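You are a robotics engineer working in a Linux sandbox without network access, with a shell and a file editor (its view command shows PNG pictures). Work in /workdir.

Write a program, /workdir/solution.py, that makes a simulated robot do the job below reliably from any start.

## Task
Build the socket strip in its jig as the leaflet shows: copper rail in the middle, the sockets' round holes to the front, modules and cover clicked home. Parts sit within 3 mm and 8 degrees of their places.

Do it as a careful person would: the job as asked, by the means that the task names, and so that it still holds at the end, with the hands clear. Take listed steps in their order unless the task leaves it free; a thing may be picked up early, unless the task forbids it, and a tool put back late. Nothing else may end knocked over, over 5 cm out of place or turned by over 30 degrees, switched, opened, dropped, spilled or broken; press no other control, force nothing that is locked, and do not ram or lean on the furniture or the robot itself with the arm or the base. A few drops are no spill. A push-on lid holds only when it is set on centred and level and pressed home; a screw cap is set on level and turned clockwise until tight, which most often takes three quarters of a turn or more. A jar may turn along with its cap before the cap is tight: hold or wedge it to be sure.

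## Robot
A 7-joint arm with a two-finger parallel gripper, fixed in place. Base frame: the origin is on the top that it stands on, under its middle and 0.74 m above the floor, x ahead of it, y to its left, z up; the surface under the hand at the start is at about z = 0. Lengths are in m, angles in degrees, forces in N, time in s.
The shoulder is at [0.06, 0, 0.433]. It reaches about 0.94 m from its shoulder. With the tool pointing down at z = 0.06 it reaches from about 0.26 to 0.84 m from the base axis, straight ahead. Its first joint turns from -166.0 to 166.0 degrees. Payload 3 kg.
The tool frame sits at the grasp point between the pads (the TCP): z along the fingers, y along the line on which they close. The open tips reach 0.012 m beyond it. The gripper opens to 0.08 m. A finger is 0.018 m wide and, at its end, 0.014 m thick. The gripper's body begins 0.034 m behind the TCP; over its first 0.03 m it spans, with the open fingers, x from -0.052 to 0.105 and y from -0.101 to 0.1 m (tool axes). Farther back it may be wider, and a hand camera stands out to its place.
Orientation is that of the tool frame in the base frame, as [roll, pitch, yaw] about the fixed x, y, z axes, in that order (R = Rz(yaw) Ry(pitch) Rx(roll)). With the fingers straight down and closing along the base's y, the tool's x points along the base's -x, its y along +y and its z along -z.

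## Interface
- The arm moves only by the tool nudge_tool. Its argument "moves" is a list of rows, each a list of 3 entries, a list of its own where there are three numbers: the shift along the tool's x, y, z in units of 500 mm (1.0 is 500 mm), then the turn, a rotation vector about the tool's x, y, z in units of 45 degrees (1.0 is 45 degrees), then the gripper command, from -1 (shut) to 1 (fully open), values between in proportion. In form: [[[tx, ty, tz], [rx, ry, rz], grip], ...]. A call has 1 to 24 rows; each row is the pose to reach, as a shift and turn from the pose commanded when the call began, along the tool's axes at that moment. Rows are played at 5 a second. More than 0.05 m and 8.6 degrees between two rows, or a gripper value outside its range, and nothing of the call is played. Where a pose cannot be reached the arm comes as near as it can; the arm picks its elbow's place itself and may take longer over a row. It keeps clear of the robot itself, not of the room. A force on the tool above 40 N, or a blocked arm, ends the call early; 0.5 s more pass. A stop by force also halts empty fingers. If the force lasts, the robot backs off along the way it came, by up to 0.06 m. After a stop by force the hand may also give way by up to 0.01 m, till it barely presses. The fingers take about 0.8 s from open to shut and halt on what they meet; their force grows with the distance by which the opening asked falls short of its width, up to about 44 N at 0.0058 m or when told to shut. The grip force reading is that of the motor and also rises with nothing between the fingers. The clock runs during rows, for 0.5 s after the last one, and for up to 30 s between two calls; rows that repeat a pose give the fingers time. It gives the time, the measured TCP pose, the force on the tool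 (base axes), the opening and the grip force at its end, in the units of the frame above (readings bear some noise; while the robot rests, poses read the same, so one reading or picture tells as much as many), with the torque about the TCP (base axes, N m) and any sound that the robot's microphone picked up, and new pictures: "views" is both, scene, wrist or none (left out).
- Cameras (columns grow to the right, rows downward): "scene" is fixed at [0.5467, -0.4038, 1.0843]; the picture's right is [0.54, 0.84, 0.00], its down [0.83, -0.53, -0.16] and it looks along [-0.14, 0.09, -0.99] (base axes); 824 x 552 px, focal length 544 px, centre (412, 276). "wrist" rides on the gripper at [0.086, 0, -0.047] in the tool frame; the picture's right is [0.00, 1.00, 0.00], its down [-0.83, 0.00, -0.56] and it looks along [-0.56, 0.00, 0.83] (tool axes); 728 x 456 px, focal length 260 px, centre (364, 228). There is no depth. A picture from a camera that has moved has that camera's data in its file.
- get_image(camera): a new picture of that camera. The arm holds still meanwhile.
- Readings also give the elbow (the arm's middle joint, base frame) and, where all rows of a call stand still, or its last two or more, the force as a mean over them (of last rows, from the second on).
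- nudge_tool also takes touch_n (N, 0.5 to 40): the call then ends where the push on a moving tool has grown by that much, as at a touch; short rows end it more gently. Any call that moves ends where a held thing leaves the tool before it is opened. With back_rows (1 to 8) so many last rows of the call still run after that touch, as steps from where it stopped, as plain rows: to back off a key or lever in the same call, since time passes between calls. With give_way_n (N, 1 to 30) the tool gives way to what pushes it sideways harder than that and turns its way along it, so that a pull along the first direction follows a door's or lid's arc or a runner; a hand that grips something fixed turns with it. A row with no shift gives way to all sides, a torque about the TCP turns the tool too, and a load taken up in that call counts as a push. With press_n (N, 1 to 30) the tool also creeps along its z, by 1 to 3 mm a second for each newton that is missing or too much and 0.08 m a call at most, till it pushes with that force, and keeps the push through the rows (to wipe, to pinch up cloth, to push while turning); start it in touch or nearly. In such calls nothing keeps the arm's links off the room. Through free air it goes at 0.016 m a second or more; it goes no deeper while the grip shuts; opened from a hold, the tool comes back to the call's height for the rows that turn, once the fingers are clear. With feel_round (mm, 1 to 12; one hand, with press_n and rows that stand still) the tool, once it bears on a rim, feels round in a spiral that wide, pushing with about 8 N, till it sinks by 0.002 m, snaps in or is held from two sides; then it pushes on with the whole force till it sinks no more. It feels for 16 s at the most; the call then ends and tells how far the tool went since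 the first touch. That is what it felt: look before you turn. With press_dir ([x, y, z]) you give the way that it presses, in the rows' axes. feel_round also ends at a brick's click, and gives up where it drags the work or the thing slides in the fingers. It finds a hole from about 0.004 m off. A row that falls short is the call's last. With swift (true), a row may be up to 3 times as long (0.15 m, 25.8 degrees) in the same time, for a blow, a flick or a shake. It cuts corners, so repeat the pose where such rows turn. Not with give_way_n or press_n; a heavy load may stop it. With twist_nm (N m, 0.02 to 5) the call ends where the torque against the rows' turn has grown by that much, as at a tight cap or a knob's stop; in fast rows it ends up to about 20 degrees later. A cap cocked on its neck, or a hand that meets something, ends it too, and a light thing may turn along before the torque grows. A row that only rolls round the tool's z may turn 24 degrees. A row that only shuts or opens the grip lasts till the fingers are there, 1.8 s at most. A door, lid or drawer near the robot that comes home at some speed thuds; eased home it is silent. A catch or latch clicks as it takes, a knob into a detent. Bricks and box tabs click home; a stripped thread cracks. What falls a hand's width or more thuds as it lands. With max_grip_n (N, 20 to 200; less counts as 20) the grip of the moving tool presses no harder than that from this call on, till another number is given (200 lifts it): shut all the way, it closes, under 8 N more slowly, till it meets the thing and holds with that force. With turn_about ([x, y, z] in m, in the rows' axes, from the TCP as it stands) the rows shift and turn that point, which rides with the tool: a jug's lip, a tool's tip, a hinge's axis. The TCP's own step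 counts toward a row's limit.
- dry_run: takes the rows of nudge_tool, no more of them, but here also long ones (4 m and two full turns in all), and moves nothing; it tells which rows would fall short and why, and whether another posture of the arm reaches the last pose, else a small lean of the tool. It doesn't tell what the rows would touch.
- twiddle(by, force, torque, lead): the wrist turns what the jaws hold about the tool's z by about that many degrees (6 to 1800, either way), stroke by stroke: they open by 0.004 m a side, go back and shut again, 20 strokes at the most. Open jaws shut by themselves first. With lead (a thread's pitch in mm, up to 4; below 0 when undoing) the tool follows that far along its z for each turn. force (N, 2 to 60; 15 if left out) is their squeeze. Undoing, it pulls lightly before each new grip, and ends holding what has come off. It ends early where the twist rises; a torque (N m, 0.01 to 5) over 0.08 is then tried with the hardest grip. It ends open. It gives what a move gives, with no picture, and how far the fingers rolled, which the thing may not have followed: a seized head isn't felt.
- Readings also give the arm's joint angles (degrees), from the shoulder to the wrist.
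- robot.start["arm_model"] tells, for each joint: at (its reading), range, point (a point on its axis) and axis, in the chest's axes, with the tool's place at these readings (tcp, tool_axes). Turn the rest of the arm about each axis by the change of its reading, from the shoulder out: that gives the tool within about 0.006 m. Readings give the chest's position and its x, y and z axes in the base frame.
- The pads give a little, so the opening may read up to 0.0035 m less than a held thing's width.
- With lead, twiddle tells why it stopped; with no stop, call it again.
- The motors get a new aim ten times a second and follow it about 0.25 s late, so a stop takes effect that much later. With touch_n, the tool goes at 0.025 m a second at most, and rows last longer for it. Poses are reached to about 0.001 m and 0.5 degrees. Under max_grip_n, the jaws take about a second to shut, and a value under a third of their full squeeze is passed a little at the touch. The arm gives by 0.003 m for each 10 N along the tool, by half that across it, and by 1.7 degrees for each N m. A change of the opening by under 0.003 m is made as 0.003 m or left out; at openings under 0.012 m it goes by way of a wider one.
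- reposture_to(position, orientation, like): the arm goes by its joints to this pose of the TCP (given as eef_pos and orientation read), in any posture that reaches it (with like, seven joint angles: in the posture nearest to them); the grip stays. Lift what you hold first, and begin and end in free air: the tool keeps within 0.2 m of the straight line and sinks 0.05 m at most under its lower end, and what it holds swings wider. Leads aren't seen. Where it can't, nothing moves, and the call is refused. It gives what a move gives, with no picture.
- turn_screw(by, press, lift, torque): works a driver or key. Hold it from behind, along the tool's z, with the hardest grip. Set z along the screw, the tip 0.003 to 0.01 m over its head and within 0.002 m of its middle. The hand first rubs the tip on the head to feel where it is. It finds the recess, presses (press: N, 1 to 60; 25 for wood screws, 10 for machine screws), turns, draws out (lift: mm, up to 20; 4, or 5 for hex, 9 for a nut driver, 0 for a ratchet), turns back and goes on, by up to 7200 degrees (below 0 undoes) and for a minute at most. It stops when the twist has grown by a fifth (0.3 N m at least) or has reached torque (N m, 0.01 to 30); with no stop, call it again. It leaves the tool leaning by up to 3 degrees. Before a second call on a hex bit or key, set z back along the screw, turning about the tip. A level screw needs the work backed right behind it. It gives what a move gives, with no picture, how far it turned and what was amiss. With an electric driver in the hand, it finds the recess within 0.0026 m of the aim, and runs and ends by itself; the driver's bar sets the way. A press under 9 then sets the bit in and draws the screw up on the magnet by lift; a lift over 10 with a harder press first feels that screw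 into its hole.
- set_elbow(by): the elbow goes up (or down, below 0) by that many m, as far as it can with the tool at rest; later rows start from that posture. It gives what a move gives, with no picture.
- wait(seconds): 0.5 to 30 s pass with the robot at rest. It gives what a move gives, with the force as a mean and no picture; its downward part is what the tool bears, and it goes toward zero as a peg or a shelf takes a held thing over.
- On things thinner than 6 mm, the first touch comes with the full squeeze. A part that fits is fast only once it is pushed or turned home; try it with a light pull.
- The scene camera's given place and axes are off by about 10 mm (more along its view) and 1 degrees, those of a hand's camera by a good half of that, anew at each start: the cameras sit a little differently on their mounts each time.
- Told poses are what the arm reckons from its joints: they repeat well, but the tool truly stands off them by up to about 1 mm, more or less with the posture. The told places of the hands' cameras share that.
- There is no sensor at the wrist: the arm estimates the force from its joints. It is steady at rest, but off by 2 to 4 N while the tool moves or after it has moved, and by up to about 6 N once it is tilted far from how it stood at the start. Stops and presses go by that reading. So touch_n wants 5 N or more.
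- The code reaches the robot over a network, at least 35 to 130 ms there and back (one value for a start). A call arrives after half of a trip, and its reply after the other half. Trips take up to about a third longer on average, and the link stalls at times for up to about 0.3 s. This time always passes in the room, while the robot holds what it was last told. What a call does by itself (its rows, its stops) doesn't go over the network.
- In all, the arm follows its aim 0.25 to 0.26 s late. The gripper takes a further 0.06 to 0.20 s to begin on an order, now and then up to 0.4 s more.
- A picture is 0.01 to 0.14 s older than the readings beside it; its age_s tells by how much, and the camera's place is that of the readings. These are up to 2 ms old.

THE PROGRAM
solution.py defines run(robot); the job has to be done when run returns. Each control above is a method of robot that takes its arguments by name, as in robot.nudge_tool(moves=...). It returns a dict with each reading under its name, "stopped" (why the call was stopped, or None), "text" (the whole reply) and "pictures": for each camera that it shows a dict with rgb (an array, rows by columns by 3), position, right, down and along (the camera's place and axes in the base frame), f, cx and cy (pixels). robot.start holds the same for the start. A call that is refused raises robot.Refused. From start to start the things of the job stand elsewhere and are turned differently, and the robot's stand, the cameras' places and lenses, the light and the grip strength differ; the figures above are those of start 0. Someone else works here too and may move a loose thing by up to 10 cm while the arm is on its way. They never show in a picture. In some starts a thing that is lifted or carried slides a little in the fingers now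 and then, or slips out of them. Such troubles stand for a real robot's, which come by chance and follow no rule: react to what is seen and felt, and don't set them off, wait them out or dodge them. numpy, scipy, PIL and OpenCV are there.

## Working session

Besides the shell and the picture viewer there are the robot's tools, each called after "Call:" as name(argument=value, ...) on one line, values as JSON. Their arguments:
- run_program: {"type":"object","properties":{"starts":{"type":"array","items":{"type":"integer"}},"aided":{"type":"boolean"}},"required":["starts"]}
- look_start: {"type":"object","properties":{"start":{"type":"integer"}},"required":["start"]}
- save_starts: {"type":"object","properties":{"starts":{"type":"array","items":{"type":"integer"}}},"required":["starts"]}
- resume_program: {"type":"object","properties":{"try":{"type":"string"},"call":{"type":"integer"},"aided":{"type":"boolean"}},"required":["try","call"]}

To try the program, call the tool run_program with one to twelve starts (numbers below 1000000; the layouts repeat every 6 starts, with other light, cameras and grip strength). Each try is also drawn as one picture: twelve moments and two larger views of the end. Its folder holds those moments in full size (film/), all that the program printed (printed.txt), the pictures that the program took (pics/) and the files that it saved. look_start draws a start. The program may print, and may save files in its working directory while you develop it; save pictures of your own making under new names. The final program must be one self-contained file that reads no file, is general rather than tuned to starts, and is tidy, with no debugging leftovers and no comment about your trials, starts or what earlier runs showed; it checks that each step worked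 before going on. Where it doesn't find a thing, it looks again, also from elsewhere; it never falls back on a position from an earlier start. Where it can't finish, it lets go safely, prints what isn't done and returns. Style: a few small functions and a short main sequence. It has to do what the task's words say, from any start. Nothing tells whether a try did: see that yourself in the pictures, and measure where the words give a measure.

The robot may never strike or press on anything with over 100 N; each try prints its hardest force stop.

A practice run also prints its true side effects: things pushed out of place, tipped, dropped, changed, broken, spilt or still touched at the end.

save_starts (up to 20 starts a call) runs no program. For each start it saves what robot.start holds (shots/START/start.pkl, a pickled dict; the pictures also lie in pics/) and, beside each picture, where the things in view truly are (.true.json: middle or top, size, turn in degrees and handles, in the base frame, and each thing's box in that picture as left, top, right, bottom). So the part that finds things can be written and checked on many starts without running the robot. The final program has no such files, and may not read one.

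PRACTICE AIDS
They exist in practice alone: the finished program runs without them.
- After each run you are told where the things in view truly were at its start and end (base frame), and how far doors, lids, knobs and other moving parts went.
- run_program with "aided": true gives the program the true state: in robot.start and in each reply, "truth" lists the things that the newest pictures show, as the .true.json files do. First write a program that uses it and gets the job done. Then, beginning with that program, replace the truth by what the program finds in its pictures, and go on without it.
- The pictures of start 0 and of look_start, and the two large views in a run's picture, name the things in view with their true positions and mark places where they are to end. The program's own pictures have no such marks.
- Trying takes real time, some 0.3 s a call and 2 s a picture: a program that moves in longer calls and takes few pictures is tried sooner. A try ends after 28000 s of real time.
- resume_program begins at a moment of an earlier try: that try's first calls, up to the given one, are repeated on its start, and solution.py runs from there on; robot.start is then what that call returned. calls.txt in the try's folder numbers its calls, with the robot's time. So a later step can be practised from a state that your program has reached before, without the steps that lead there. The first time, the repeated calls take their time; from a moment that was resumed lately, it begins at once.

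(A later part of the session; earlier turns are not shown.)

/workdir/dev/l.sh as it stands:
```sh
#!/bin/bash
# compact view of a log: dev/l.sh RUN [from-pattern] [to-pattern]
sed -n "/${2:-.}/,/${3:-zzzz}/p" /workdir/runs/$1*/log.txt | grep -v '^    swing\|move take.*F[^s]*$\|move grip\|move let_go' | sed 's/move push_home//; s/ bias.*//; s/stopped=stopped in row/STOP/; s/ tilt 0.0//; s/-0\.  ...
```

Call:
run_program(starts=[0,1,2], aided=true)

```text
start 0: the program ran to its end; ended at 742 s after 400 calls; force stops 14, the hardest at 40 N; side effects: none; picture: runs/032_start0/film.png
truly, at the start (base frame, m): bottom shell middle [0.293, -0.337, 0.007], turned -3.0 degrees; brass rail middle [0.452, -0.079, 0.013], turned 0.0 degrees; copper rail middle [0.45, -0.05, 0.013], turned 0.0 degrees; brass rail middle [0.44, -0.109, 0.013], turned 0.0 degrees; cord boot middle [0.761, -0.023, 0.014], turned 35.0 degrees; socket module middle [0.2, -0.252, 0.018], turned 13.0 degrees; socket module middle [0.05, -0.295, 0.018], turned -15.0 degrees; socket module middle [0.117, -0.185, 0.018], turned 15.0 degrees; switch module middle [0.701, -0.204, 0.019], turned 0.0 degrees; breaker module middle [0.801, -0.166, 0.02], turned -24.0 degrees; charger module middle [0.561, -0.002, 0.018], turned 4.0 degrees; surge module middle [0.731, -0.147, 0.018], turned -11.0 degrees; strip cover middle [0.696, -0.313, 0.016], turned 6.0 degrees
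truly, at the end (base frame, m): bottom shell middle [0.459, -0.199, 0.015], turned 0.0 degrees; brass rail middle [0.484, -0.199, 0.019], turned 180.0 degrees; copper rail middle [0.453, -0.069, 0.014], turned 0.0 degrees; brass rail middle [0.462, -0.128, 0.002], turned 0.0 degrees; cord boot middle [0.761, -0.023, 0.014], turned 35.0 degrees; socket module middle [0.2, -0.252, 0.018], turned 13.0 degrees; socket module middle [0.05, -0.295, 0.018], turned -15.0 degrees; socket module middle [0.263, -0.102, 0.018], turned -14.0 degrees; socket module middle [0.117, -0.185, 0.018], turned 15.0 degrees; switch module middle [0.701, -0.204, 0.019], turned 0.0 degrees; breaker module middle [0.801, -0.166, 0.02], turned -24.0 degrees; charger module middle [0.561, -0.002, 0.018], turned 4.0 degrees; surge module middle [0.731, -0.147, 0.018], turned -11.0 degrees; strip cover middle [0.696, -0.313, 0.016], turned 6.0 degrees; leaflet middle [0.543, 0.142, 0.133], turned 1.0 degrees
copper: the fingers are empty
brass: the fingers are empty
Not finished: the brass couldn't be put in.

start 1: the program ran to its end; ended at 318 s after 191 calls; force stops 0; side effects: none; picture: runs/032_start1/film.png
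truly, at the start (base frame, m): bottom shell middle [0.3, -0.685, 0.007], turned 91.0 degrees; brass rail middle [0.08, -0.45, 0.013], turned 90.0 degrees; copper rail middle [0.05, -0.45, 0.013], turned 90.0 degrees; brass rail middle [0.11, -0.45, 0.013], turned 90.0 degrees; cord boot middle [0.133, -0.191, 0.014], turned 115.0 degrees; socket module middle [0.179, -0.705, 0.018], turned 91.0 degrees; socket module middle [0.201, -0.776, 0.018], turned 92.0 degrees; socket module middle [0.043, -0.643, 0.018], turned 67.0 degrees; socket module middle [0.112, -0.792, 0.018], turned 72.0 degrees; switch module middle [0.212, -0.14, 0.019], turned 114.0 degrees; breaker module middle [0.278, -0.236, 0.02], turned 60.0 degrees; charger module middle [-0.004, -0.37, 0.018], turned 107.0 degrees; strip cover middle [0.343, -0.268, 0.016], turned 90.0 degrees
truly, at the end (base frame, m): bottom shell middle [0.2, -0.442, 0.015], turned 90.0 degrees; brass rail middle [0.215, -0.417, 0.019], turned 90.0 degrees; copper rail middle [0.2, -0.417, 0.019], turned 90.0 degrees; brass rail middle [0.185, -0.417, 0.019], turned 90.0 degrees; cord boot middle [0.133, -0.191, 0.014], turned 115.0 degrees; socket module middle [0.179, -0.705, 0.018], turned 91.0 degrees; socket module middle [0.201, -0.776, 0.018], turned 92.0 degrees; socket module middle [0.043, -0.643, 0.018], turned 67.0 degrees; socket module middle [0.112, -0.792, 0.018], turned 72.0 degrees; switch module middle [0.212, -0.14, 0.019], turned 114.0 degrees; breaker module middle [0.278, -0.236, 0.02], turned 60.0 degrees; charger module middle [-0.004, -0.37, 0.018], turned 107.0 degrees; surge module middle [0.03, -0.22, 0.018], turned 95.0 degrees; strip cover middle [0.343, -0.268, 0.016], turned 90.0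 degrees; leaflet middle [-0.159, -0.505, 0.133], turned 87.0 degrees
copper: the fingers are empty
brass: the fingers are empty
brass: the fingers are empty

start 2: the program ran to its end; ended at 425 s after 241 calls; force stops 2, the hardest at 40 N; side effects: none; picture: runs/032_start2/film.png
truly, at the start (base frame, m): bottom shell middle [0.176, -0.364, 0.007], turned 2.0 degrees; brass rail middle [0.4, -0.13, 0.013], turned 0.0 degrees; copper rail middle [0.4, -0.1, 0.013], turned 0.0 degrees; brass rail middle [0.4, -0.16, 0.013], turned 0.0 degrees; cord boot middle [0.754, -0.121, 0.014], turned -6.0 degrees; socket module middle [0.13, -0.247, 0.018], turned -6.0 degrees; socket module middle [0.04, -0.205, 0.018], turned 8.0 degrees; socket module middle [0.256, -0.1, 0.018], turned 31.0 degrees; socket module middle [0.145, -0.152, 0.018], turned -6.0 degrees; switch module middle [0.684, -0.141, 0.019], turned 24.0 degrees; breaker module middle [0.759, -0.294, 0.02], turned 18.0 degrees; charger module middle [0.543, -0.143, 0.018], turned -8.0 degrees; surge module middle [0.658, -0.206, 0.018], turned -10.0 degrees; strip cover middle [0.609, -0.356, 0.016], turned 0.0 degrees; leaflet middle [0.421, 0.053, 0.133], turned 1.0 degrees
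truly, at the end (base frame, m): bottom shell middle [0.409, -0.25, 0.015], turned 0.0 degrees; brass rail middle [0.434, -0.236, 0.019], turned 0.0 degrees; copper rail middle [0.442, -0.148, 0.013], turned -2.0 degrees; brass rail middle [0.434, -0.25, 0.019], turned 0.0 degrees; cord boot middle [0.754, -0.121, 0.014], turned -6.0 degrees; socket module middle [0.13, -0.247, 0.018], turned -6.0 degrees; socket module middle [0.04, -0.205, 0.018], turned 8.0 degrees; socket module middle [0.256, -0.1, 0.018], turned 31.0 degrees; socket module middle [0.145, -0.152, 0.018], turned -6.0 degrees; switch module middle [0.684, -0.141, 0.019], turned 24.0 degrees; breaker module middle [0.759, -0.294, 0.02], turned 18.0 degrees; charger module middle [0.551, -0.144, 0.018], turned 1.0 degrees; surge module middle [0.658, -0.206, 0.018], turned -10.0 degrees; strip cover middle [0.609, -0.356, 0.016], turned 0.0 degrees; leaflet middle [0.421, 0.053, 0.133], turned 1.0 degrees
copper: the fingers are empty
brass: the fingers are empty
Not finished: the brass can't be reached.
```

```bash
cd /workdir; W=170 dev/l.sh 032_start2 '== copper' | grep -v "move settle\|move height_at\|^ look\|^ base" | head -90
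```

```text
== copper real 126s
 plan copper (399.6,-99.2,6.0) yaw -0.1 (180, 0, -10, -28) 2.5 0s
 DROP [ 9.8 -45. 3.9] [-17. -5. -5.]
 move _ [-0.4 0.1 0.1 0.2 0.1 -0.1] t91 F[-1.5, 2.3, -0.7] w3.2 g38.8
copper: the fingers are empty
 move install [-0.4 0. 0.6 0.3 0.1 -0.1] t95 F[-1.4, 2.3, -0.4] w0.0 g28.5
 move hunt [-0.2 -0.1 0.1 0.3 0.1 -0.1] t96 F[-1.3, 1.6, -1.3] w11.9 g0.0
 TRUTH copper rail [0.412, -0.149, 0.014] 1.0 tilt 90 [0.012, 0.017]
 TRUTH copper rail [0.412, -0.149, 0.014] 1.0 tilt 90 [0.012, 0.017]
 TRUTH copper rail [0.412, -0.149, 0.014] 1.0 tilt 90 [0.012, 0.017]
 recover flat rail [0.57, 0.7] (411.2,-146.9,10.8) yaw 0.7 tilt 2.8 8s
 TRUTH copper rail [0.412, -0.149, 0.014] 1.0 tilt 90 [0.012, 0.017]
 TRUTH copper rail [0.412, -0.149, 0.014] 1.0 tilt 90 [0.012, 0.017]
 hunted flat rail (410.9,-147.7,12.6) yaw 0.7 tilt 0.7 0.7 [0.7, 0.7, 0.56]
 plan copper (410.9,-147.7,12.6) yaw 0.7 tilt 0.7 None 1.2 33s
 drag ['(410.9,-147.7,29.4) yaw 90.7', '(440.9,-147.3,29.4) yaw 90.7 tilt 0.0', '(440.9,-147.3,29.4) yaw 90.7 tilt 0.0'] 0s
 move make_room [0.2 0.2 0.3 0.3 0.3 0.1] t126 F[-2.0, 1.3, 0.6] w0.0 g30.1
 move make_room [ 0.2 0.2 -0.1 0.2 0.3 0.1] t127 F[-2.6, 3.0, -0.4] w0.0 g30.1
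 move make_room [0.1 0.4 0.3 0.1 0.2 0.1] t129 F[-5.4, 4.5, 11.9] w0.0 g30.4
 move make_room [-0.9 -0.4 0.7 0.1 0.1 0.1] t130 F[-6.2, 0.8, 11.3] w0.0 g30.5
 move make_room [-0.9 0.7 0.7 0 0.2 0.1] t131 F[-4.5, 0.8, 9.5] w0.0 g30.2
 move make_room [ 1. 0.3 3.2 0.2 0.1 0 ] t132 F[-0.1, 1.8, 0.4] w0.0 g30.1
 move hunt [ 1.2 -0.5 3.3 0.2 0.1 0 ] t134 F[-0.9, 1.0, 1.1] w11.9 g0.0
 TRUTH copper rail [0.442, -0.149, 0.013] 1.0 tilt 90 [0.006, 0.021]
 TRUTH copper rail [0.442, -0.149, 0.013] 1.0 tilt 90 [0.006, 0.021]
 TRUTH copper rail [0.442, -0.149, 0.013] 1.0 tilt 90 [0.006, 0.021]
 recover copper [0.69, 0.64] (399.5,-158.8,3.5) yaw 0.0 tilt 2.2 7s
 hunted copper (399.6,-159.5,5.9) yaw 0.1 tilt 0.3 0.58 [0.64, 0.53, 0.58]
 plan copper (399.6,-159.5,5.9) yaw 0.1 tilt 0.3 (180, 0, 0, -28) 2.5 34s
 end 0.1
 load [-0.6 0.5 0.2 0. 0. -0.1] [(0.73, [-0.7, 0.5, 0.2, 0.0, 0.0, -0.1]), (0.74, [-1.1, 0.5, 2.0, 0.0, -0.2, -0.0])]
 move bed_rail [ 0.5 0.8 0.2 0.1 -0.4 -0.3] t186 F[0.0, -0.6, -1.2] w0.0 g28.3
 bed True
 sits copper [-1. 0 0.3 -0.2 0. 0.1] 0.7
== brass real 262s
 plan brass (399.6,-159.2,6.0) yaw -0.0 (180, 0, 0, -28) 2.5 0s
 NOFIND brass [0.27] (399.6,-159.2,6.0) yaw -0.0 [ 0. 0. 0. 0 0. -0.] 1s
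 move hunt [-0.1 0 0.4 0.1 -0.1 -0.1] t193 F[-0.6, 0.5, -0.4] w11.9 g0.1
 TRUTH brass rail [0.4, -0.13, 0.013] 0.0 tilt 0 [0.006, 0.019]
 TRUTH brass rail [0.433, -0.25, 0.019] 0.0 tilt 0 [0.012, 0.025]
 TRUTH brass rail [0.4, -0.13, 0.013] 0.0 tilt 0 [0.006, 0.019]
 TRUTH brass rail [0.433, -0.25, 0.019] 0.0 tilt 0 [0.012, 0.025]
 TRUTH brass rail [0.4, -0.13, 0.013] 0.0 tilt 0 [0.006, 0.019]
 TRUTH brass rail [0.433, -0.25, 0.019] 0.0 tilt 0 [0.012, 0.025]
 recover brass [0.63, 0.49] (431.8,-249.0,9.2) yaw 0.1 tilt 1.0 6s
 hunted brass (432.5,-249.3,12.0) yaw 0.2 tilt 0.2 0.61 [0.38, 0.61, 0.61]
 plan brass (399.6,-129.4,6.0) yaw 0.0 (180, 0, 0, -28) 2.5 33s
 DROP [11.2 -2.7 -8.9] [12. -5. 2.]
 move _ [ 0.2 0.1 0.2 0 -0.2 -0.1] t232 F[0.5, 2.4, -0.2] w3.2 g39.7
brass: the fingers are empty
 move install [ 0.3 0.4 0.1 0 -0.2 -0.1] t235 F[1.3, 1.8, 0.5] w0.0 g28.4
 move hunt [ 0.5 0.3 0.3 0 -0.2 -0.1] t237 F[-0.9, 0.5, -0.3] w11.9 g0.1
 TRUTH brass rail [0.412, -0.141, 0.017] 1.0 tilt 90 [0.011, 0.023]
 TRUTH brass rail [0.433, -0.25, 0.019] 0.0 tilt 0 [0.012, 0.025]
 TRUTH brass rail [0.412, -0.141, 0.017] 1.0 tilt 90 [0.011, 0.023]
 TRUTH brass rail [0.433, -0.25, 0.019] 0.0 tilt 0 [0.012, 0.025]
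 TRUTH brass rail [0.412, -0.141, 0.017] 1.0 tilt 90 [0.011, 0.023]
 TRUTH brass rail [0.433, -0.25, 0.019] 0.0 tilt 0 [0.012, 0.025]
 recover flat rail [0.56, 0.73] (411.9,-140.0,14.1) yaw 1.2 tilt 3.0 7s
 TRUTH brass rail [0.412, -0.141, 0.017] 1.0 tilt 90 [0.011, 0.023]
 TRUTH brass rail [0.433, -0.25, 0.019] 0.0 tilt 0 [0.012, 0.025]
 TRUTH brass rail [0.412, -0.141, 0.017] 1.0 tilt 90 [0.011, 0.023]
 TRUTH brass rail [0.433, -0.25, 0.019] 0.0 tilt 0 [0.012, 0.025]
 hunted flat rail (411.7,-140.6,15.2) yaw 1.2 tilt 2.4 0.71 [0.71, 0.71, 0.54]
 plan brass (411.7,-140.6,15.2) yaw 1.2 tilt 2.4 (180, 0, 0, -35) via (197.5,-278.9,8.0) yaw 90.0 2.5 37s
 TRUTH brass rail [0.412, -0.141, 0.017] 1.0 tilt 90 [0.011, 0.023]
 TRUTH brass rail [0.433, -0.25, 0.019] 0.0 tilt 0 [0.012, 0.025]
 move set_down [-0.9 0. 0. 0. 0.1 -0.1] t279 F[-1.3, 2.4, -0.5] w11.9 g39.2
 move set_down [-0.7 0. 0. 0. 0.1 -0.1] t280 F[0.4, 1.2, -1.6] w11.9 g38.6
 move hunt [-0.8 -0.3 0.3 0. 0.1 -0.1] t284 F[0.6, 0.8, 0.9] w11.9 g0.1
 TRUTH brass rail [0.191, -0.278, 0.007] 90.0 tilt 0 [0.0, 0.013]
 TRUTH brass rail [0.191, -0.278, 0.007] 90.0 tilt 0 [0.0, 0.013]
 TRUTH brass rail [0.191, -0.278, 0.007] 90.0 tilt 0 [0.0, 0.013]
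 recover brass [0.72, 0.46] (190.3,-277.2,-1.1) yaw 89.9 tilt 0.1 6s
 hunted brass (190.1,-277.5,-0.0) yaw 89.8 tilt 0.3 0.63 [0.26, 0.63, 0.63]
 plan brass (190.1,-277.5,-0.0) yaw 89.8 tilt 0.3 (180, 0, 5, -28) 2.5 30s
 end 0.4
 load [ 0.2 0.5 0.1 -0.1 0. 0 ] [(0.71, [-0.2, 0.5, 0.1, -0.1, 0.0, -0.0]), (0.64, [4.1, 0.5, 0.9, -0.1, -0.2, -0.0])]
 move bed_rail [-0.6 0.4 -0.2 0.3 0. 0.3] t340 F[0.5, 1.0, -0.8] w0.0 g28.6
 bed True
 sits brass [-0.6 0. 0.6 0.1 0.1 -0.2] 0.7
== brass real 443s
 plan brass (432.5,-249.3,12.0) yaw 0.2 tilt 0.2 None 1.2 0s
 drag ['(432.5,-249.3,39.0) yaw 90.2', '(432.5,-249.3,39.0) yaw 90.2 tilt 0.0', '(432.6,-279.3,39.0) yaw 90.2 tilt 0.0'] 0s
 move make_room [ 0.9 -0.7 -0.2 -0.1 0. 0 ] t346 F[-1.6, 0.1, -0.3] w0.0 g28.8
 move make_room [ 0.6 -0.6 -0.1 -0.1 0. 0 ] t347 F[-1.4, 1.3, -0.7] w0.0 g28.2
 move make_room [ 0.5 -0.2 1.4 -0.1 0. 0 ] t349 F[-3.1, 3.0, 11.8] w0.0 g28.5
 move make_room [ 0.4 -0.2 1.4 -0.1 0. 0 ] t350 F[-2.5, 2.6, 9.3] w0.0 g28.6
 move make_room [19.2 -0.1 1.4 -0.1 0.2 -0.1] t352 F[-0.5, 0.8, -0.2] w0.0 g0.1 STOP 4: the force on the tool passed its limit at 40 N (the readings are from after the st
 move make_room [ 0.7 0 0.4 0 0. 0. ] t353 F[0.7, 2.4, -0.2] w0.0 g0.1
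```

```bash
cd /workdir; W=170 dev/l.sh 032_start0 '== brass' | grep -v "move settle\|move height_at\|^ look\|^ base\|move hunt" | awk '!(/TRUTH/ && s[$0]++)' | head -50; echo; W=170 dev/l.sh 032_start1 '== copper' | grep -v "move settle\|move height_at\|^ look\|^ base\|move hunt" | awk '!(/TRUTH/ && s[$0]++)' | head -70
```

```text
== brass real 257s
 plan brass (453.6,-79.2,6.0) yaw 0.1 (180, 0, 0, -28) 2.5 0s
 find brass [0.7] (395.1,-108.7,6.0) yaw -0.1 [-58.5 -29.3 0. 0 0. -0.3] 1s
 plan brass (441.4,-109.2,6.0) yaw -0.0 (180, 0, 0, -28) 2.5 0s
 DROP [ 17.6 -11. -5.4] [21. -4. -3.]
 move _ [-0.2 0.1 -0.4 0.2 0.1 -0.2] t206 F[-1.3, 0.5, 0.0] w3.2 g43.9
brass: the fingers are empty
 move install [ 0.3 0.5 -0.5 0.2 0.1 -0.2] t209 F[-1.6, -0.3, 0.0] w0.0 g31.6
 TRUTH brass rail [0.484, -0.199, 0.019] 180.0 tilt 0 [0.012, 0.025]
 TRUTH brass rail [0.459, -0.129, 0.002] 0.0 tilt 90 [0.0, 0.005]
 recover flat rail [0.31, 0.63] (460.8,-128.3,0.3) yaw 179.9 tilt 2.0 7s
 hunted flat rail (461.2,-128.6,-0.0) yaw -180.0 tilt 0.8 0.53 [0.53, 0.53, 0.52]
 plan brass (395.1,-108.7,6.0) yaw -0.1 (180, 0, 0, -28) 2.5 33s
 NOFIND brass [0.21] (395.1,-108.7,6.0) yaw -0.1 [ 0. 0. 0. 0. 0. -0.] 1s
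 recover flat rail [0.5, 0.64] (460.6,-128.4,0.6) yaw 0.0 tilt 3.1 7s
 hunted flat rail (460.9,-128.3,0.5) yaw 0.1 tilt 2.1 0.49 [0.48, 0.49, 0.46]
 plan brass (460.9,-128.3,0.5) yaw 0.1 tilt 2.1 None 1.2 33s
 drag ['(460.9,-134.3,17.3) yaw 90.1', '(490.9,-134.2,17.3) yaw 90.1 tilt 0.0', '(491.6,-138.2,17.3) yaw 96.1 tilt 0.0'] 1s
 move make_room [ 0.3 -0.1 0.1 -0.1 0.2 0 ] t269 F[-1.2, 0.3, 1.0] w0.0 g33.7
 move make_room [ 0.1 0.4 0.1 -0.2 0.2 0 ] t270 F[-0.8, 2.2, 0.3] w0.0 g33.8
 move make_room [ 0.1 0.3 0.3 -0.1 0.2 0 ] t272 F[-3.2, 3.6, 9.0] w0.0 g34.1
 move make_room [ 0.4 -20.8 -1.3 -0.1 0.1 -0.1] t273 F[-0.3, -0.5, 1.4] w0.0 g0.0 STOP 3: the force on the tool passed its limit at 40 N (the readings are from after the 
 move make_room [-0.2 -1.3 1.8 0.1 0.1 0. ] t275 F[-2.0, 0.9, -1.0] w0.0 g0.0
 TRUTH brass rail [0.46, -0.129, 0.002] 0.0 tilt 90 [0.0, 0.005]
 recover flat rail [0.33, 0.64] (461.7,-128.9,1.9) yaw -0.2 tilt 2.8 7s
 hunted flat rail (461.5,-128.4,0.3) yaw -0.0 tilt 1.5 0.56 [0.55, 0.56, 0.56]
 plan brass (461.2,-128.6,-0.0) yaw -180.0 tilt 0.8 None 1.2 32s
 drag ['(461.2,-134.6,16.8) yaw -90.0', '(491.2,-134.6,16.8) yaw -90.0 tilt 0.0', '(491.5,-134.6,16.8) yaw -87.0 tilt 0.0'] 0s
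 move make_room [-0.3 0.4 -0.3 0.1 -0.1 0.3] t309 F[-0.4, -1.0, 2.1] w0.0 g33.7
 move make_room [-0.1 -0.1 -0.4 0.1 -0.1 0.3] t310 F[0.5, 2.1, 0.9] w0.0 g34.3
 move make_room [-0.2 0 -0.3 0. -0.1 0.3] t312 F[-1.9, 3.1, 9.5] w0.0 g34.0
 move make_room [ 0.4 26. -0.3 0. -0.1 0.2] t313 F[-0.8, 0.0, 0.1] w3.0 g0.0 STOP 2: the force on the tool passed its limit at 40 N (the readings are from after the stop)
 move make_room [-0.4 0.4 0. 0.1 0 0. ] t314 F[-1.1, 0.8, -3.6] w0.0 g0.0
 recover flat rail [0.33, 0.64] (461.8,-128.2,0.1) yaw 179.9 tilt 1.4 7s
 hunted flat rail (461.9,-128.6,0.3) yaw 180.0 tilt 0.5 0.56 [0.55, 0.56, 0.53]
 plan brass (461.5,-128.4,0.3) yaw -0.0 tilt 1.5 None 1.2 32s
 drag ['(461.5,-134.4,17.1) yaw 90.0', '(491.5,-134.4,17.1) yaw 90.0 tilt 0.0', '(492.2,-138.4,17.1) yaw 96.0 tilt 0.0'] 1s
 move make_room [-0.4 -0.3 0.1 0 0.2 0.1] t350 F[-1.8, 1.4, -0.1] w0.0 g34.2
 move make_room [ 0.4 0.5 -0.2 0 0.2 0.1] t351 F[-0.3, -0.2, 0.0] w0.0 g34.1
 move make_room [ 0.5 0.4 -0.2 0 0.3 0.1] t353 F[-2.4, 2.8, 10.8] w0.0 g34.1
 move make_room [ -0.7 -27.3 -0.2 0.2 0.4 0.1] t354 F[-2.3, 0.1, -0.2] w0.0 g0.2 STOP 2: the force on the tool passed its limit at 40 N (the readings are from after the s
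 move make_room [ 0.2 -0.3 -0.6 -0.3 -0.1 0. ] t355 F[0.1, -0.3, -1.7] w0.0 g0.0
 TRUTH brass rail [0.46, -0.128, 0.002] 0.0 tilt 90 [0.0, 0.005]
 recover flat rail [0.31, 0.63] (461.2,-128.3,0.9) yaw -0.2 tilt 1.4 8s
 hunted flat rail (461.1,-128.3,0.4) yaw 0.0 tilt 3.9 0.53 [0.51, 0.53, 0.53]
 plan brass (461.1,-128.3,0.4) yaw 0.0 tilt 3.9 None 1.2 34s
 drag ['(461.1,-134.3,17.2) yaw 90.0', '(491.1,-134.3,17.2) yaw 90.0 tilt 0.0', '(491.7,-138.3,17.2) yaw 96.0 tilt 0.0'] 1s
 move make_room [ 0.2 -0.6 0.6 0. 0.2 -0.1] t386 F[-1.4, 2.1, 0.1] w0.0 g33.8
 move make_room [-0.1 -0.1 -0.3 0. 0.2 -0.1] t387 F[-2.6, 2.1, 0.6] w0.0 g34.2
 move make_room [0 -0.2 0. 0. 0.2 -0.1] t389 F[-6.4, 3.0, 11.9] w0.0 g34.7

== copper real 131s
 plan copper (51.9,-450.0,6.0) yaw 89.9 (180, 0, 0, -28) 2.5 0s
 DROP [26.4 10.8 -6.3] [-20. -3. 1.]
 move _ [ 0.4 -0.5 0.1 0 0. 0.2] t99 F[-0.6, -0.8, 1.5] w3.2 g41.3
copper: the fingers are empty
 move install [-0.2 0.2 -0.4 0 0.1 0.2] t103 F[-1.1, -0.3, 1.1] w0.0 g30.0
 TRUTH copper rail [0.07, -0.438, 0.019] 88.0 tilt 0 [0.012, 0.025]
 recover copper [0.73, 0.5] (71.7,-438.4,12.6) yaw 88.1 tilt 0.4 8s
 hunted copper (71.3,-438.4,11.6) yaw 88.1 tilt 0.3 0.68 [0.44, 0.68, 0.68]
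 plan copper (71.3,-438.4,11.6) yaw 88.1 tilt 0.3 (180, 0, 0, -28) 2.5 40s
 end 0.5
 load [ 0.2 -0.4 0.1 0. 0. 0.1] [(0.61, [-0.3, -0.4, 0.1, 0.0, 0.0, 0.1]), (0.62, [-0.4, -0.5, 0.5, 0.0, 0.2, 0.0])]
 move bed_rail [ 0.4 -0.5 0.3 0.1 0.1 0 ] t160 F[-0.2, 0.2, 1.2] w0.0 g29.9
 bed True
 sits copper [-0.7 0 0.6 0.3 0.1 0.1] 0.72
== brass real 219s
 plan brass (111.9,-450.1,6.0) yaw 90.0 (180, 0, 0, -28) 2.5 0s
 DROP [ 1.2 4.1 -1.5] [0 5. -6.]
 move _ [-0.1 0 -0.5 0 -0.1 0.1] t170 F[-1.2, -0.9, 0.6] w3.2 g40.9
brass: the fingers are empty
 move install [-0.1 0.1 -0.7 0 -0.1 0.1] t174 F[-0.7, 0.2, 1.5] w0.0 g30.2
 TRUTH brass rail [0.08, -0.45, 0.013] 90.0 tilt 0 [0.006, 0.019]
 TRUTH brass rail [0.109, -0.449, 0.019] 95.0 tilt 0 [0.012, 0.025]
 recover brass [0.71, 0.48] (110.5,-448.7,11.0) yaw 95.1 tilt 0.8 6s
 hunted brass (110.6,-448.7,11.6) yaw 95.4 tilt 0.1 0.67 [0.3, 0.67, 0.67]
 plan brass (110.6,-448.7,11.6) yaw 95.4 tilt 0.1 (180, 0, 0, -28) 2.5 42s
 end 0.6
 load [ 0.6 -0.5 0.1 0. 0. 0. ] [(0.58, [-0.0, -0.5, 0.1, 0.0, 0.0, 0.0]), (0.6, [-0.1, -0.5, 0.9, 0.0, 0.4, 0.0])]
 move bed_rail [-0.3 0.7 -0.1 0.3 0. 0.4] t240 F[-0.1, 0.3, 1.7] w0.0 g30.2
 bed True
 sits brass [-1.3 -0.5 0.7 -0.2 0.1 0. ] 0.53
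== brass real 315s
 plan brass (82.0,-450.2,6.0) yaw 90.0 (180, 0, 0, -28) 2.5 0s
 DROP [14.8 -4.8 0.5] [1. 4. 0.]
 move _ [-0.3 0.1 -0.2 0 -0.1 0.3] t250 F[-0.9, -0.8, 1.3] w3.2 g40.7
brass: the fingers are empty
 move install [0 0.2 0.6 0 -0.1 0.3] t254 F[-0.6, -0.2, 2.3] w0.0 g29.8
 TRUTH brass rail [0.096, -0.456, 0.019] 89.0 tilt 0 [0.012, 0.025]
 TRUTH brass rail [0.185, -0.417, 0.019] 90.0 tilt 0 [0.012, 0.025]
 recover brass [0.75, 0.55] (97.5,-456.2,11.7) yaw 89.5 tilt 0.6 7s
 hunted brass (97.1,-456.8,11.1) yaw 89.4 tilt 0.4 0.61 [0.46, 0.61, 0.61]
 plan brass (97.1,-456.8,11.1) yaw 89.4 tilt 0.4 (180, 0, 0, -28) 2.5 37s
 end 0.7
 load [ 0.6 -0.6 0.1 -0.1 0. 0 ] [(0.59, [-0.1, -0.6, 0.1, -0.1, 0.0, -0.0]), (0.61, [-0.3, -0.6, 0.7, -0.1, 1.0, -0.0])]
 move bed_rail [-0.8 0.2 0.2 0 0.2 0. ] t317 F[0.0, -0.5, 1.2] w0.0 g30.2
 bed True
 sits brass [-1.2 -0.1 0.9 -0.3 0.2 0 ] 0.59
 move run [ 0.8 -0.4 -0.8 0. 0.1 0 ] t318 F[-0.2, -0.9, 1.5] w0.0 g30.4
```

```bash
cd /workdir; wc -l src/*.py; cat src/a_geo.py src/b_model.py src/b_parts.py
```

```text
   50 src/a_geo.py
   68 src/b_model.py
  122 src/b_parts.py
  123 src/c_view.py
  169 src/d_search.py
  232 src/e_plan.py
   78 src/f_arm.py
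  354 src/g_job.py
 1196 total
import contextlib
import copy
import functools
import heapq
import itertools

import cv2
import numpy as np
from scipy.optimize import least_squares
from scipy.spatial.transform import Rotation

MM = 0.001


# ---------------------------------------------------------------- poses

def shift(x=0.0, y=0.0, z=0.0):
    pose = np.eye(4)
    pose[:3, 3] = x, y, z
    return pose


def turn(x=0.0, y=0.0, z=0.0):
    """The pose of a rotation vector, in degrees."""
    pose = np.eye(4)
    pose[:3, :3] = cv2.Rodrigues(np.radians([x, y, z]))[0]
    return pose


def turn_of(pose):
    return Rotation.from_matrix(pose[:3, :3]).as_rotvec(degrees=True)


def yaw_of(pose):
    return np.degrees(np.arctan2(pose[1, 0], pose[0, 0]))


def inverse(pose):
    return np.linalg.inv(pose)


def apply(pose, points):
    return np.asarray(points) @ pose[:3, :3].T + pose[:3, 3]


def unit(vectors):
    return vectors / (np.linalg.norm(vectors, axis=-1, keepdims=True) + 1e-12)


DOWN = turn(x=180)


# ---------------------------------------------------------------- shapes, in mm

def box(x0, x1, y0, y1, z0, z1):
    return np.sort([[x0, y0, z0], [x1, y1, z1]], axis=0).astype(float)


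def block(length, width, z0, z1, x=0.0, y=0.0):
    return box(x - length / 2, x + length / 2, y - width / 2, y + width / 2, z0, z1)


def outline(length, width, z, x=0.0, y=0.0, bright=0):
    """The four edges of a level rectangle. bright: 1 if it is lighter than its
    surroundings, -1 if darker, 0 if that depends on the light."""
    corners = [(x + a * length / 2, y + b * width / 2, z) for a, b in ((-1, -1), (1, -1), (1, 1), (-1, 1))]
    return [(corners[i - 1], corners[i], bright) for i in range(4)]


def ring(radius, z, x=0.0, y=0.0, bright=0):
    angles = np.linspace(0, 2 * np.pi, 13)
    corners = np.c_[x + radius * np.cos(angles), y + radius * np.sin(angles), np.full(13, z)]
    return [(a, b, bright) for a, b in zip(corners, corners[1:])]


def wires(solid, floor=True):
    """The edges of a box; those of its floor can be left out."""
    (x, y, _), (length, width, _) = solid.mean(axis=0), solid[1] - solid[0]
    top, bottom = (outline(length, width, z, x, y) for z in solid[::-1, 2])
    return top + [(a[0], b[0], 0) for a, b in zip(top, bottom)] + (bottom if floor else [])


def corners_of(solid):
    return np.array(list(itertools.product(*solid.T)))


class Shape:
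    """Boxes that fill space and hide things, and points along the edges that a camera sees."""

    def __init__(self, solids, edges, spacing=2.0):
        self.solids = np.array(solids) * MM
        self.bounds = np.array([self.solids[:, 0].min(axis=0), self.solids[:, 1].max(axis=0)])
        rows = []
        for start, end, bright in edges:
            run = np.subtract(end, start)
            count = int(np.clip(np.linalg.norm(run) / spacing, 1, 40))
            rows += [np.r_[(start + run * (i + 0.5) / count) * MM, unit(run), bright] for i in range(count)]
        self.points, self.tangents, bright = np.split(np.array(rows), [3, 6], axis=1)
        self.bright = bright[:, 0]

    def squashed(self, width):
        """The shape of a soft thing that is squeezed to a width."""
        shape, scale = copy.copy(self), [1, width / np.ptp(self.bounds[:, 1]), 1]
        shape.points, shape.solids = self.points * scale, self.solids * scale
        return shape


def gap(solids, pose, others):
    """A lower bound on the distance from some boxes to other (boxes, pose); below 0 where they overlap."""
    least = np.inf
    for boxes, frame in others:
        relative = inverse(pose) @ frame
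        theirs = relative[:3, :3].T
        axes = unit(np.vstack([np.eye(3), theirs, np.cross(np.eye(3)[:, None], theirs).reshape(9, 3) + 1e-6])).T
        apart = np.abs((apply(relative, boxes.mean(axis=1)) - solids.mean(axis=1)[:, None]) @ axes)
        extents = (np.ptp(solids, axis=1) @ np.abs(axes))[:, None] + np.ptp(boxes, axis=1) @ np.abs(theirs @ axes)
        least = min(least, (apart - extents / 2).max(axis=2).min())
    return least


# ---------------------------------------------------------------- the kit, in mm; each origin is under the middle

SIDES = (-1, 1)
RAILS, FLAT = ("copper", "brass"), "flat rail"
BAYS = (-35.5, 10.5, 56.5, 102.5)
CLIPS = (-93.4, -69, -23, 23, 69, 93.4)
POCKETS = {"boot": (-153, 18, 22), "switch": (-126.5, 22, 30), "breaker": (-99.5, 20, 28),
           "surge": (-76.5, 14, 38), "charger": (147.5, 23, 38)}


def jig_shape():
    """The origin is on top of the plate. Each guide is chamfered towards the shell."""
    guides = [(block(40, 10.2, 0, 4, 135 * a, 34.8 * b), block(40, 8.4, 4, 7, 135 * a, 35.7 * b))
              for a in SIDES for b in SIDES]
    guides += [(block(10.2, 14.2, 0, 4, 173.8, 19.8 * b), block(8.4, 14.2, 4, 7, 174.7, 19.8 * b)) for b in SIDES]
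    stop = block(10.2, 54, 0, 4, -173.8), block(8.4, 54, 4, 7, -174.7)
    edges = outline(398.5, 93, 0)
    for foot, top in guides + [stop]:
        edges += wires(foot)[8:] + wires(top)[:4]
    bolts = [block(8, 8, 0, 3, 189.5 * a, 38 * b) for a in SIDES for b in SIDES]
    return Shape([*stop, block(398.5, 93, -8, 0), *itertools.chain(*guides), *bolts], edges)


def shell_shape():
    solids = [block(336, 58, 0, 3), block(17, 22, 0, 4, 176.5)]
    edges = outline(335.7, 58, 7.8) + outline(17, 22.2, 4, 176.5)[1:] + outline(328, 46.5, 12.3, bright=-1)[1::2]
    edges += outline(328, 44, 7.8, bright=-1)[::2]
    for side in SIDES:
        solids += [box(-168, 168, 23.3 * side, 29 * side, 0, 8), box(-165, 165, 23.3 * side, 26 * side, 0, 13),
                   block(4, 58, 0, 8, 166 * side)]
        for x in (-62, 129):
            solids += [block(5.2, 7.2, 0, 11, x, 7.5 * side)]
            edges += outline(5.2, 7.2, 11, x, 7.5 * side, 1)[::2] + outline(5.2, 9.9, 9.5, x, 7.5 * side, 1)[1::2]
        for x in np.arange(-58.5, 126, 46):
            edges += outline(3.3, 4, 11.9, x, 21.5 * side, 1)[::2]
    for x, length, width in POCKETS.values():
        edges += outline(length + 4.75, width + 4.75, 10, x, 0, 1) + outline(length + 0.55, width + 0.55, 9, x, 0, -1)
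        solids += [wall for side in SIDES for wall in (block(length + 4, 2, 0, 9, x, side * (width / 2 + 1.3)),
                                                       block(2, width + 4, 0, 9, x + side * (length / 2 + 1.3)))]
    return Shape(solids, edges)


def cover_shape():
    body = block(335, 57.4, 0, 30)
    windows = [(-126.5, 15, 23.8), (-99.5, 11, 11), (-76.5, 6.3, 6.3), (147.5, 19.4, 32.4)]
    windows += [(x, 38.4, 38.2) for x in BAYS]
    return Shape([body], wires(body) + [e for x, *size in windows for e in outline(*size, 31, x, 0, -1)])


def rail_shape():
    edges = outline(195, 1.2, 13)[1::2] + outline(195, 4.4, 0.6)[1::2]
    for x, side in itertools.product(CLIPS, SIDES):
        corners = [(x + dx, 2.2 * side, z) for dx, z in ((-4, 1), (-4, 12.6), (4, 12.6), (4, 1))]
        edges += [(a, b, 0) for a, b in zip(corners, corners[1:])]
    return Shape([block(195, 1.2, 0, 13)], edges)


def flat_rail_shape():
    """A rail on its side, its foot towards +y."""
    edges = [((-97.5, 6.5, 4.4), (97.5, 6.5, 4.4), 0)]
    edges += [((a + 4, -6.15, 2.8), (b - 4, -6.15, 2.8), 0) for a, b in zip(CLIPS, CLIPS[1:])]
    for x in CLIPS:
        corners = [(x + dx, y, 4.4) for dx, y in ((-4, 5.3), (-4, -6.65), (4, -6.65), (4, 5.3))]
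        edges += [(a, b, 0) for a, b in zip(corners, corners[1:])]
    return Shape([block(195, 12.4, 0, 2.8)], edges)


def rack_shape():
    bars = [box(57 * a, 67 * a, y0, y1, 6, 12) for a in SIDES for y0, y1 in ((-27, -3), (3, 27), (-39, -33), (33, 39))]
    return Shape([*bars, block(180, 84, 0, 6)], outline(179.7, 83.7, 5.8) + [e for bar in bars for e in wires(bar)])


def module_shape(length, width, height, cap, marks):
    body = block(length, width, 0, height)
    return Shape([body, cap], wires(body) + marks)


def boot_shape():
    mouth = [(-35, 4.6 * np.cos(a), 16.5 + 4.6 * np.sin(a)) for a in np.linspace(0, 2 * np.pi, 9)]
    tail = [((-9, 7.3 * side, 16.5), (-35, 4.6 * side, 16.5), 0) for side in SIDES]
    return module_shape(17.5, 21.3, 27.6, box(-34, -9, -3.5, 3.5, 13, 20), tail + [(*pair, 0) for pair in zip(mouth, mouth[1:])])


SHAPES = {
    "jig": jig_shape(), "rack": rack_shape(), "shell": shell_shape(), "cover": cover_shape(),
    "copper": rail_shape(), "brass": rail_shape(), FLAT: flat_rail_shape(),
    "leaflet": Shape([box(-210, 210, 0, 100, -6, 0), box(-210, 210, 100, 300, -6, 0)], outline(420, 300, 0, 0, 150, 1)),
    "socket": module_shape(43.7, 45.6, 31.5, block(35.7, 35.7, 31, 35.6),
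                           outline(35.7, 35.6, 35.6) + ring(2.75, 35.8, 0, -7.85, -1)
                           + outline(2.1, 7.9, 35.8, -6.3, 4.5, -1) + outline(2.1, 7.9, 35.8, 6.3, 4.5, -1)),
    "charger": module_shape(22.6, 37.3, 31.7, block(17.7, 30, 31, 35.5),
                            outline(17.7, 30, 35.6) + outline(12.3, 5, 35.7, 0, -8, -1) + outline(12.3, 5, 35.7, 0, 8, -1)),
    "surge": module_shape(13.7, 37.5, 30.7, block(4, 4, 30, 35), ring(2.55, 34.8, bright=1)),
    "switch": module_shape(21.4, 29.3, 31.5, block(14.5, 23.3, 31, 38.2), outline(14.5, 23.3, 38.2) + outline(14.5, 23.3, 31.7)),
    "breaker": module_shape(19.8, 27.7, 30.8, block(8.5, 8.5, 30, 38.5),
                            ring(5, 38.3, bright=-1) + ring(5, 30.8, bright=-1)),
    "boot": boot_shape(),
}
RESTS = {"jig": shift(z=8 * MM), "copper": shift(z=6 * MM), "brass": shift(z=6 * MM),
         "leaflet": shift(z=5.3 * MM) @ turn(x=60)}
GREY, BLACK, RED = (0, 180, 0, 0.25, 0.6, 9), (0, 180, 0, 0.5, 0, 0.65), (0, 13, 0.5, 1, 0.3, 9)
PAINTS = {  # hue and its tolerance, least and most saturation, least and most brightness against the picture's median
    "rack": BLACK, "shell": GREY, "cover": GREY, "leaflet": GREY, "boot": BLACK,
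    "socket": (216, 22, 0.35, 1, 0.2, 9), "charger": (23, 10, 0.55, 1, 0.3, 9), "breaker": (46, 12, 0.58, 1, 0.3, 9),
    "surge": (125, 22, 0.38, 1, 0.2, 9), "switch": RED, "jig": RED,
    "copper": (15, 15, 0.45, 1, 0.3, 9), "brass": (46, 12, 0.5, 1, 0.3, 9),
}
TWO_WAY = ("rack", "charger", "surge", "switch", "breaker", *RAILS)
TWINS = {  # other poses in which a thing looks nearly the same
    "socket": [turn(z=yaw) for yaw in (90, 180, 270)], **dict.fromkeys(("shell", "cover", "boot", FLAT), [turn(z=180)]),
}
STAND = np.array([box(-198, 148, -132, 216, 67, 103), block(230, 160, 0, 67), block(160, 230, 0, 67),
                  box(-55, 102, -112, 0, 103, 150), box(-45, 102, -95, 0, 150, 215), box(-15, 132, -72, 72, 103, 520)]) * MM
GRIP_HEIGHTS = {"shell": 14, "copper": 20.5, "brass": 20.5, "socket": 30, "charger": 28, "surge": 28, "switch": 28,
                "breaker": 28, "boot": 26, "cover": 28, FLAT: 12.6}
STEPS = [  # the leaflet's order, with each part's place in the shell (the shell's own is in the jig)
    ("shell", 0, 0, 0), ("copper", 33.5, 0, 4), ("brass", 33.5, 15, 4), ("brass", 33.5, -15, 4),
    *[("socket", x, 0, 4) for x in BAYS],
    *[(kind, POCKETS[kind][0], 0, 4) for kind in ("charger", "surge", "switch", "breaker", "boot")], ("cover", 0, 0, 8),
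]
```

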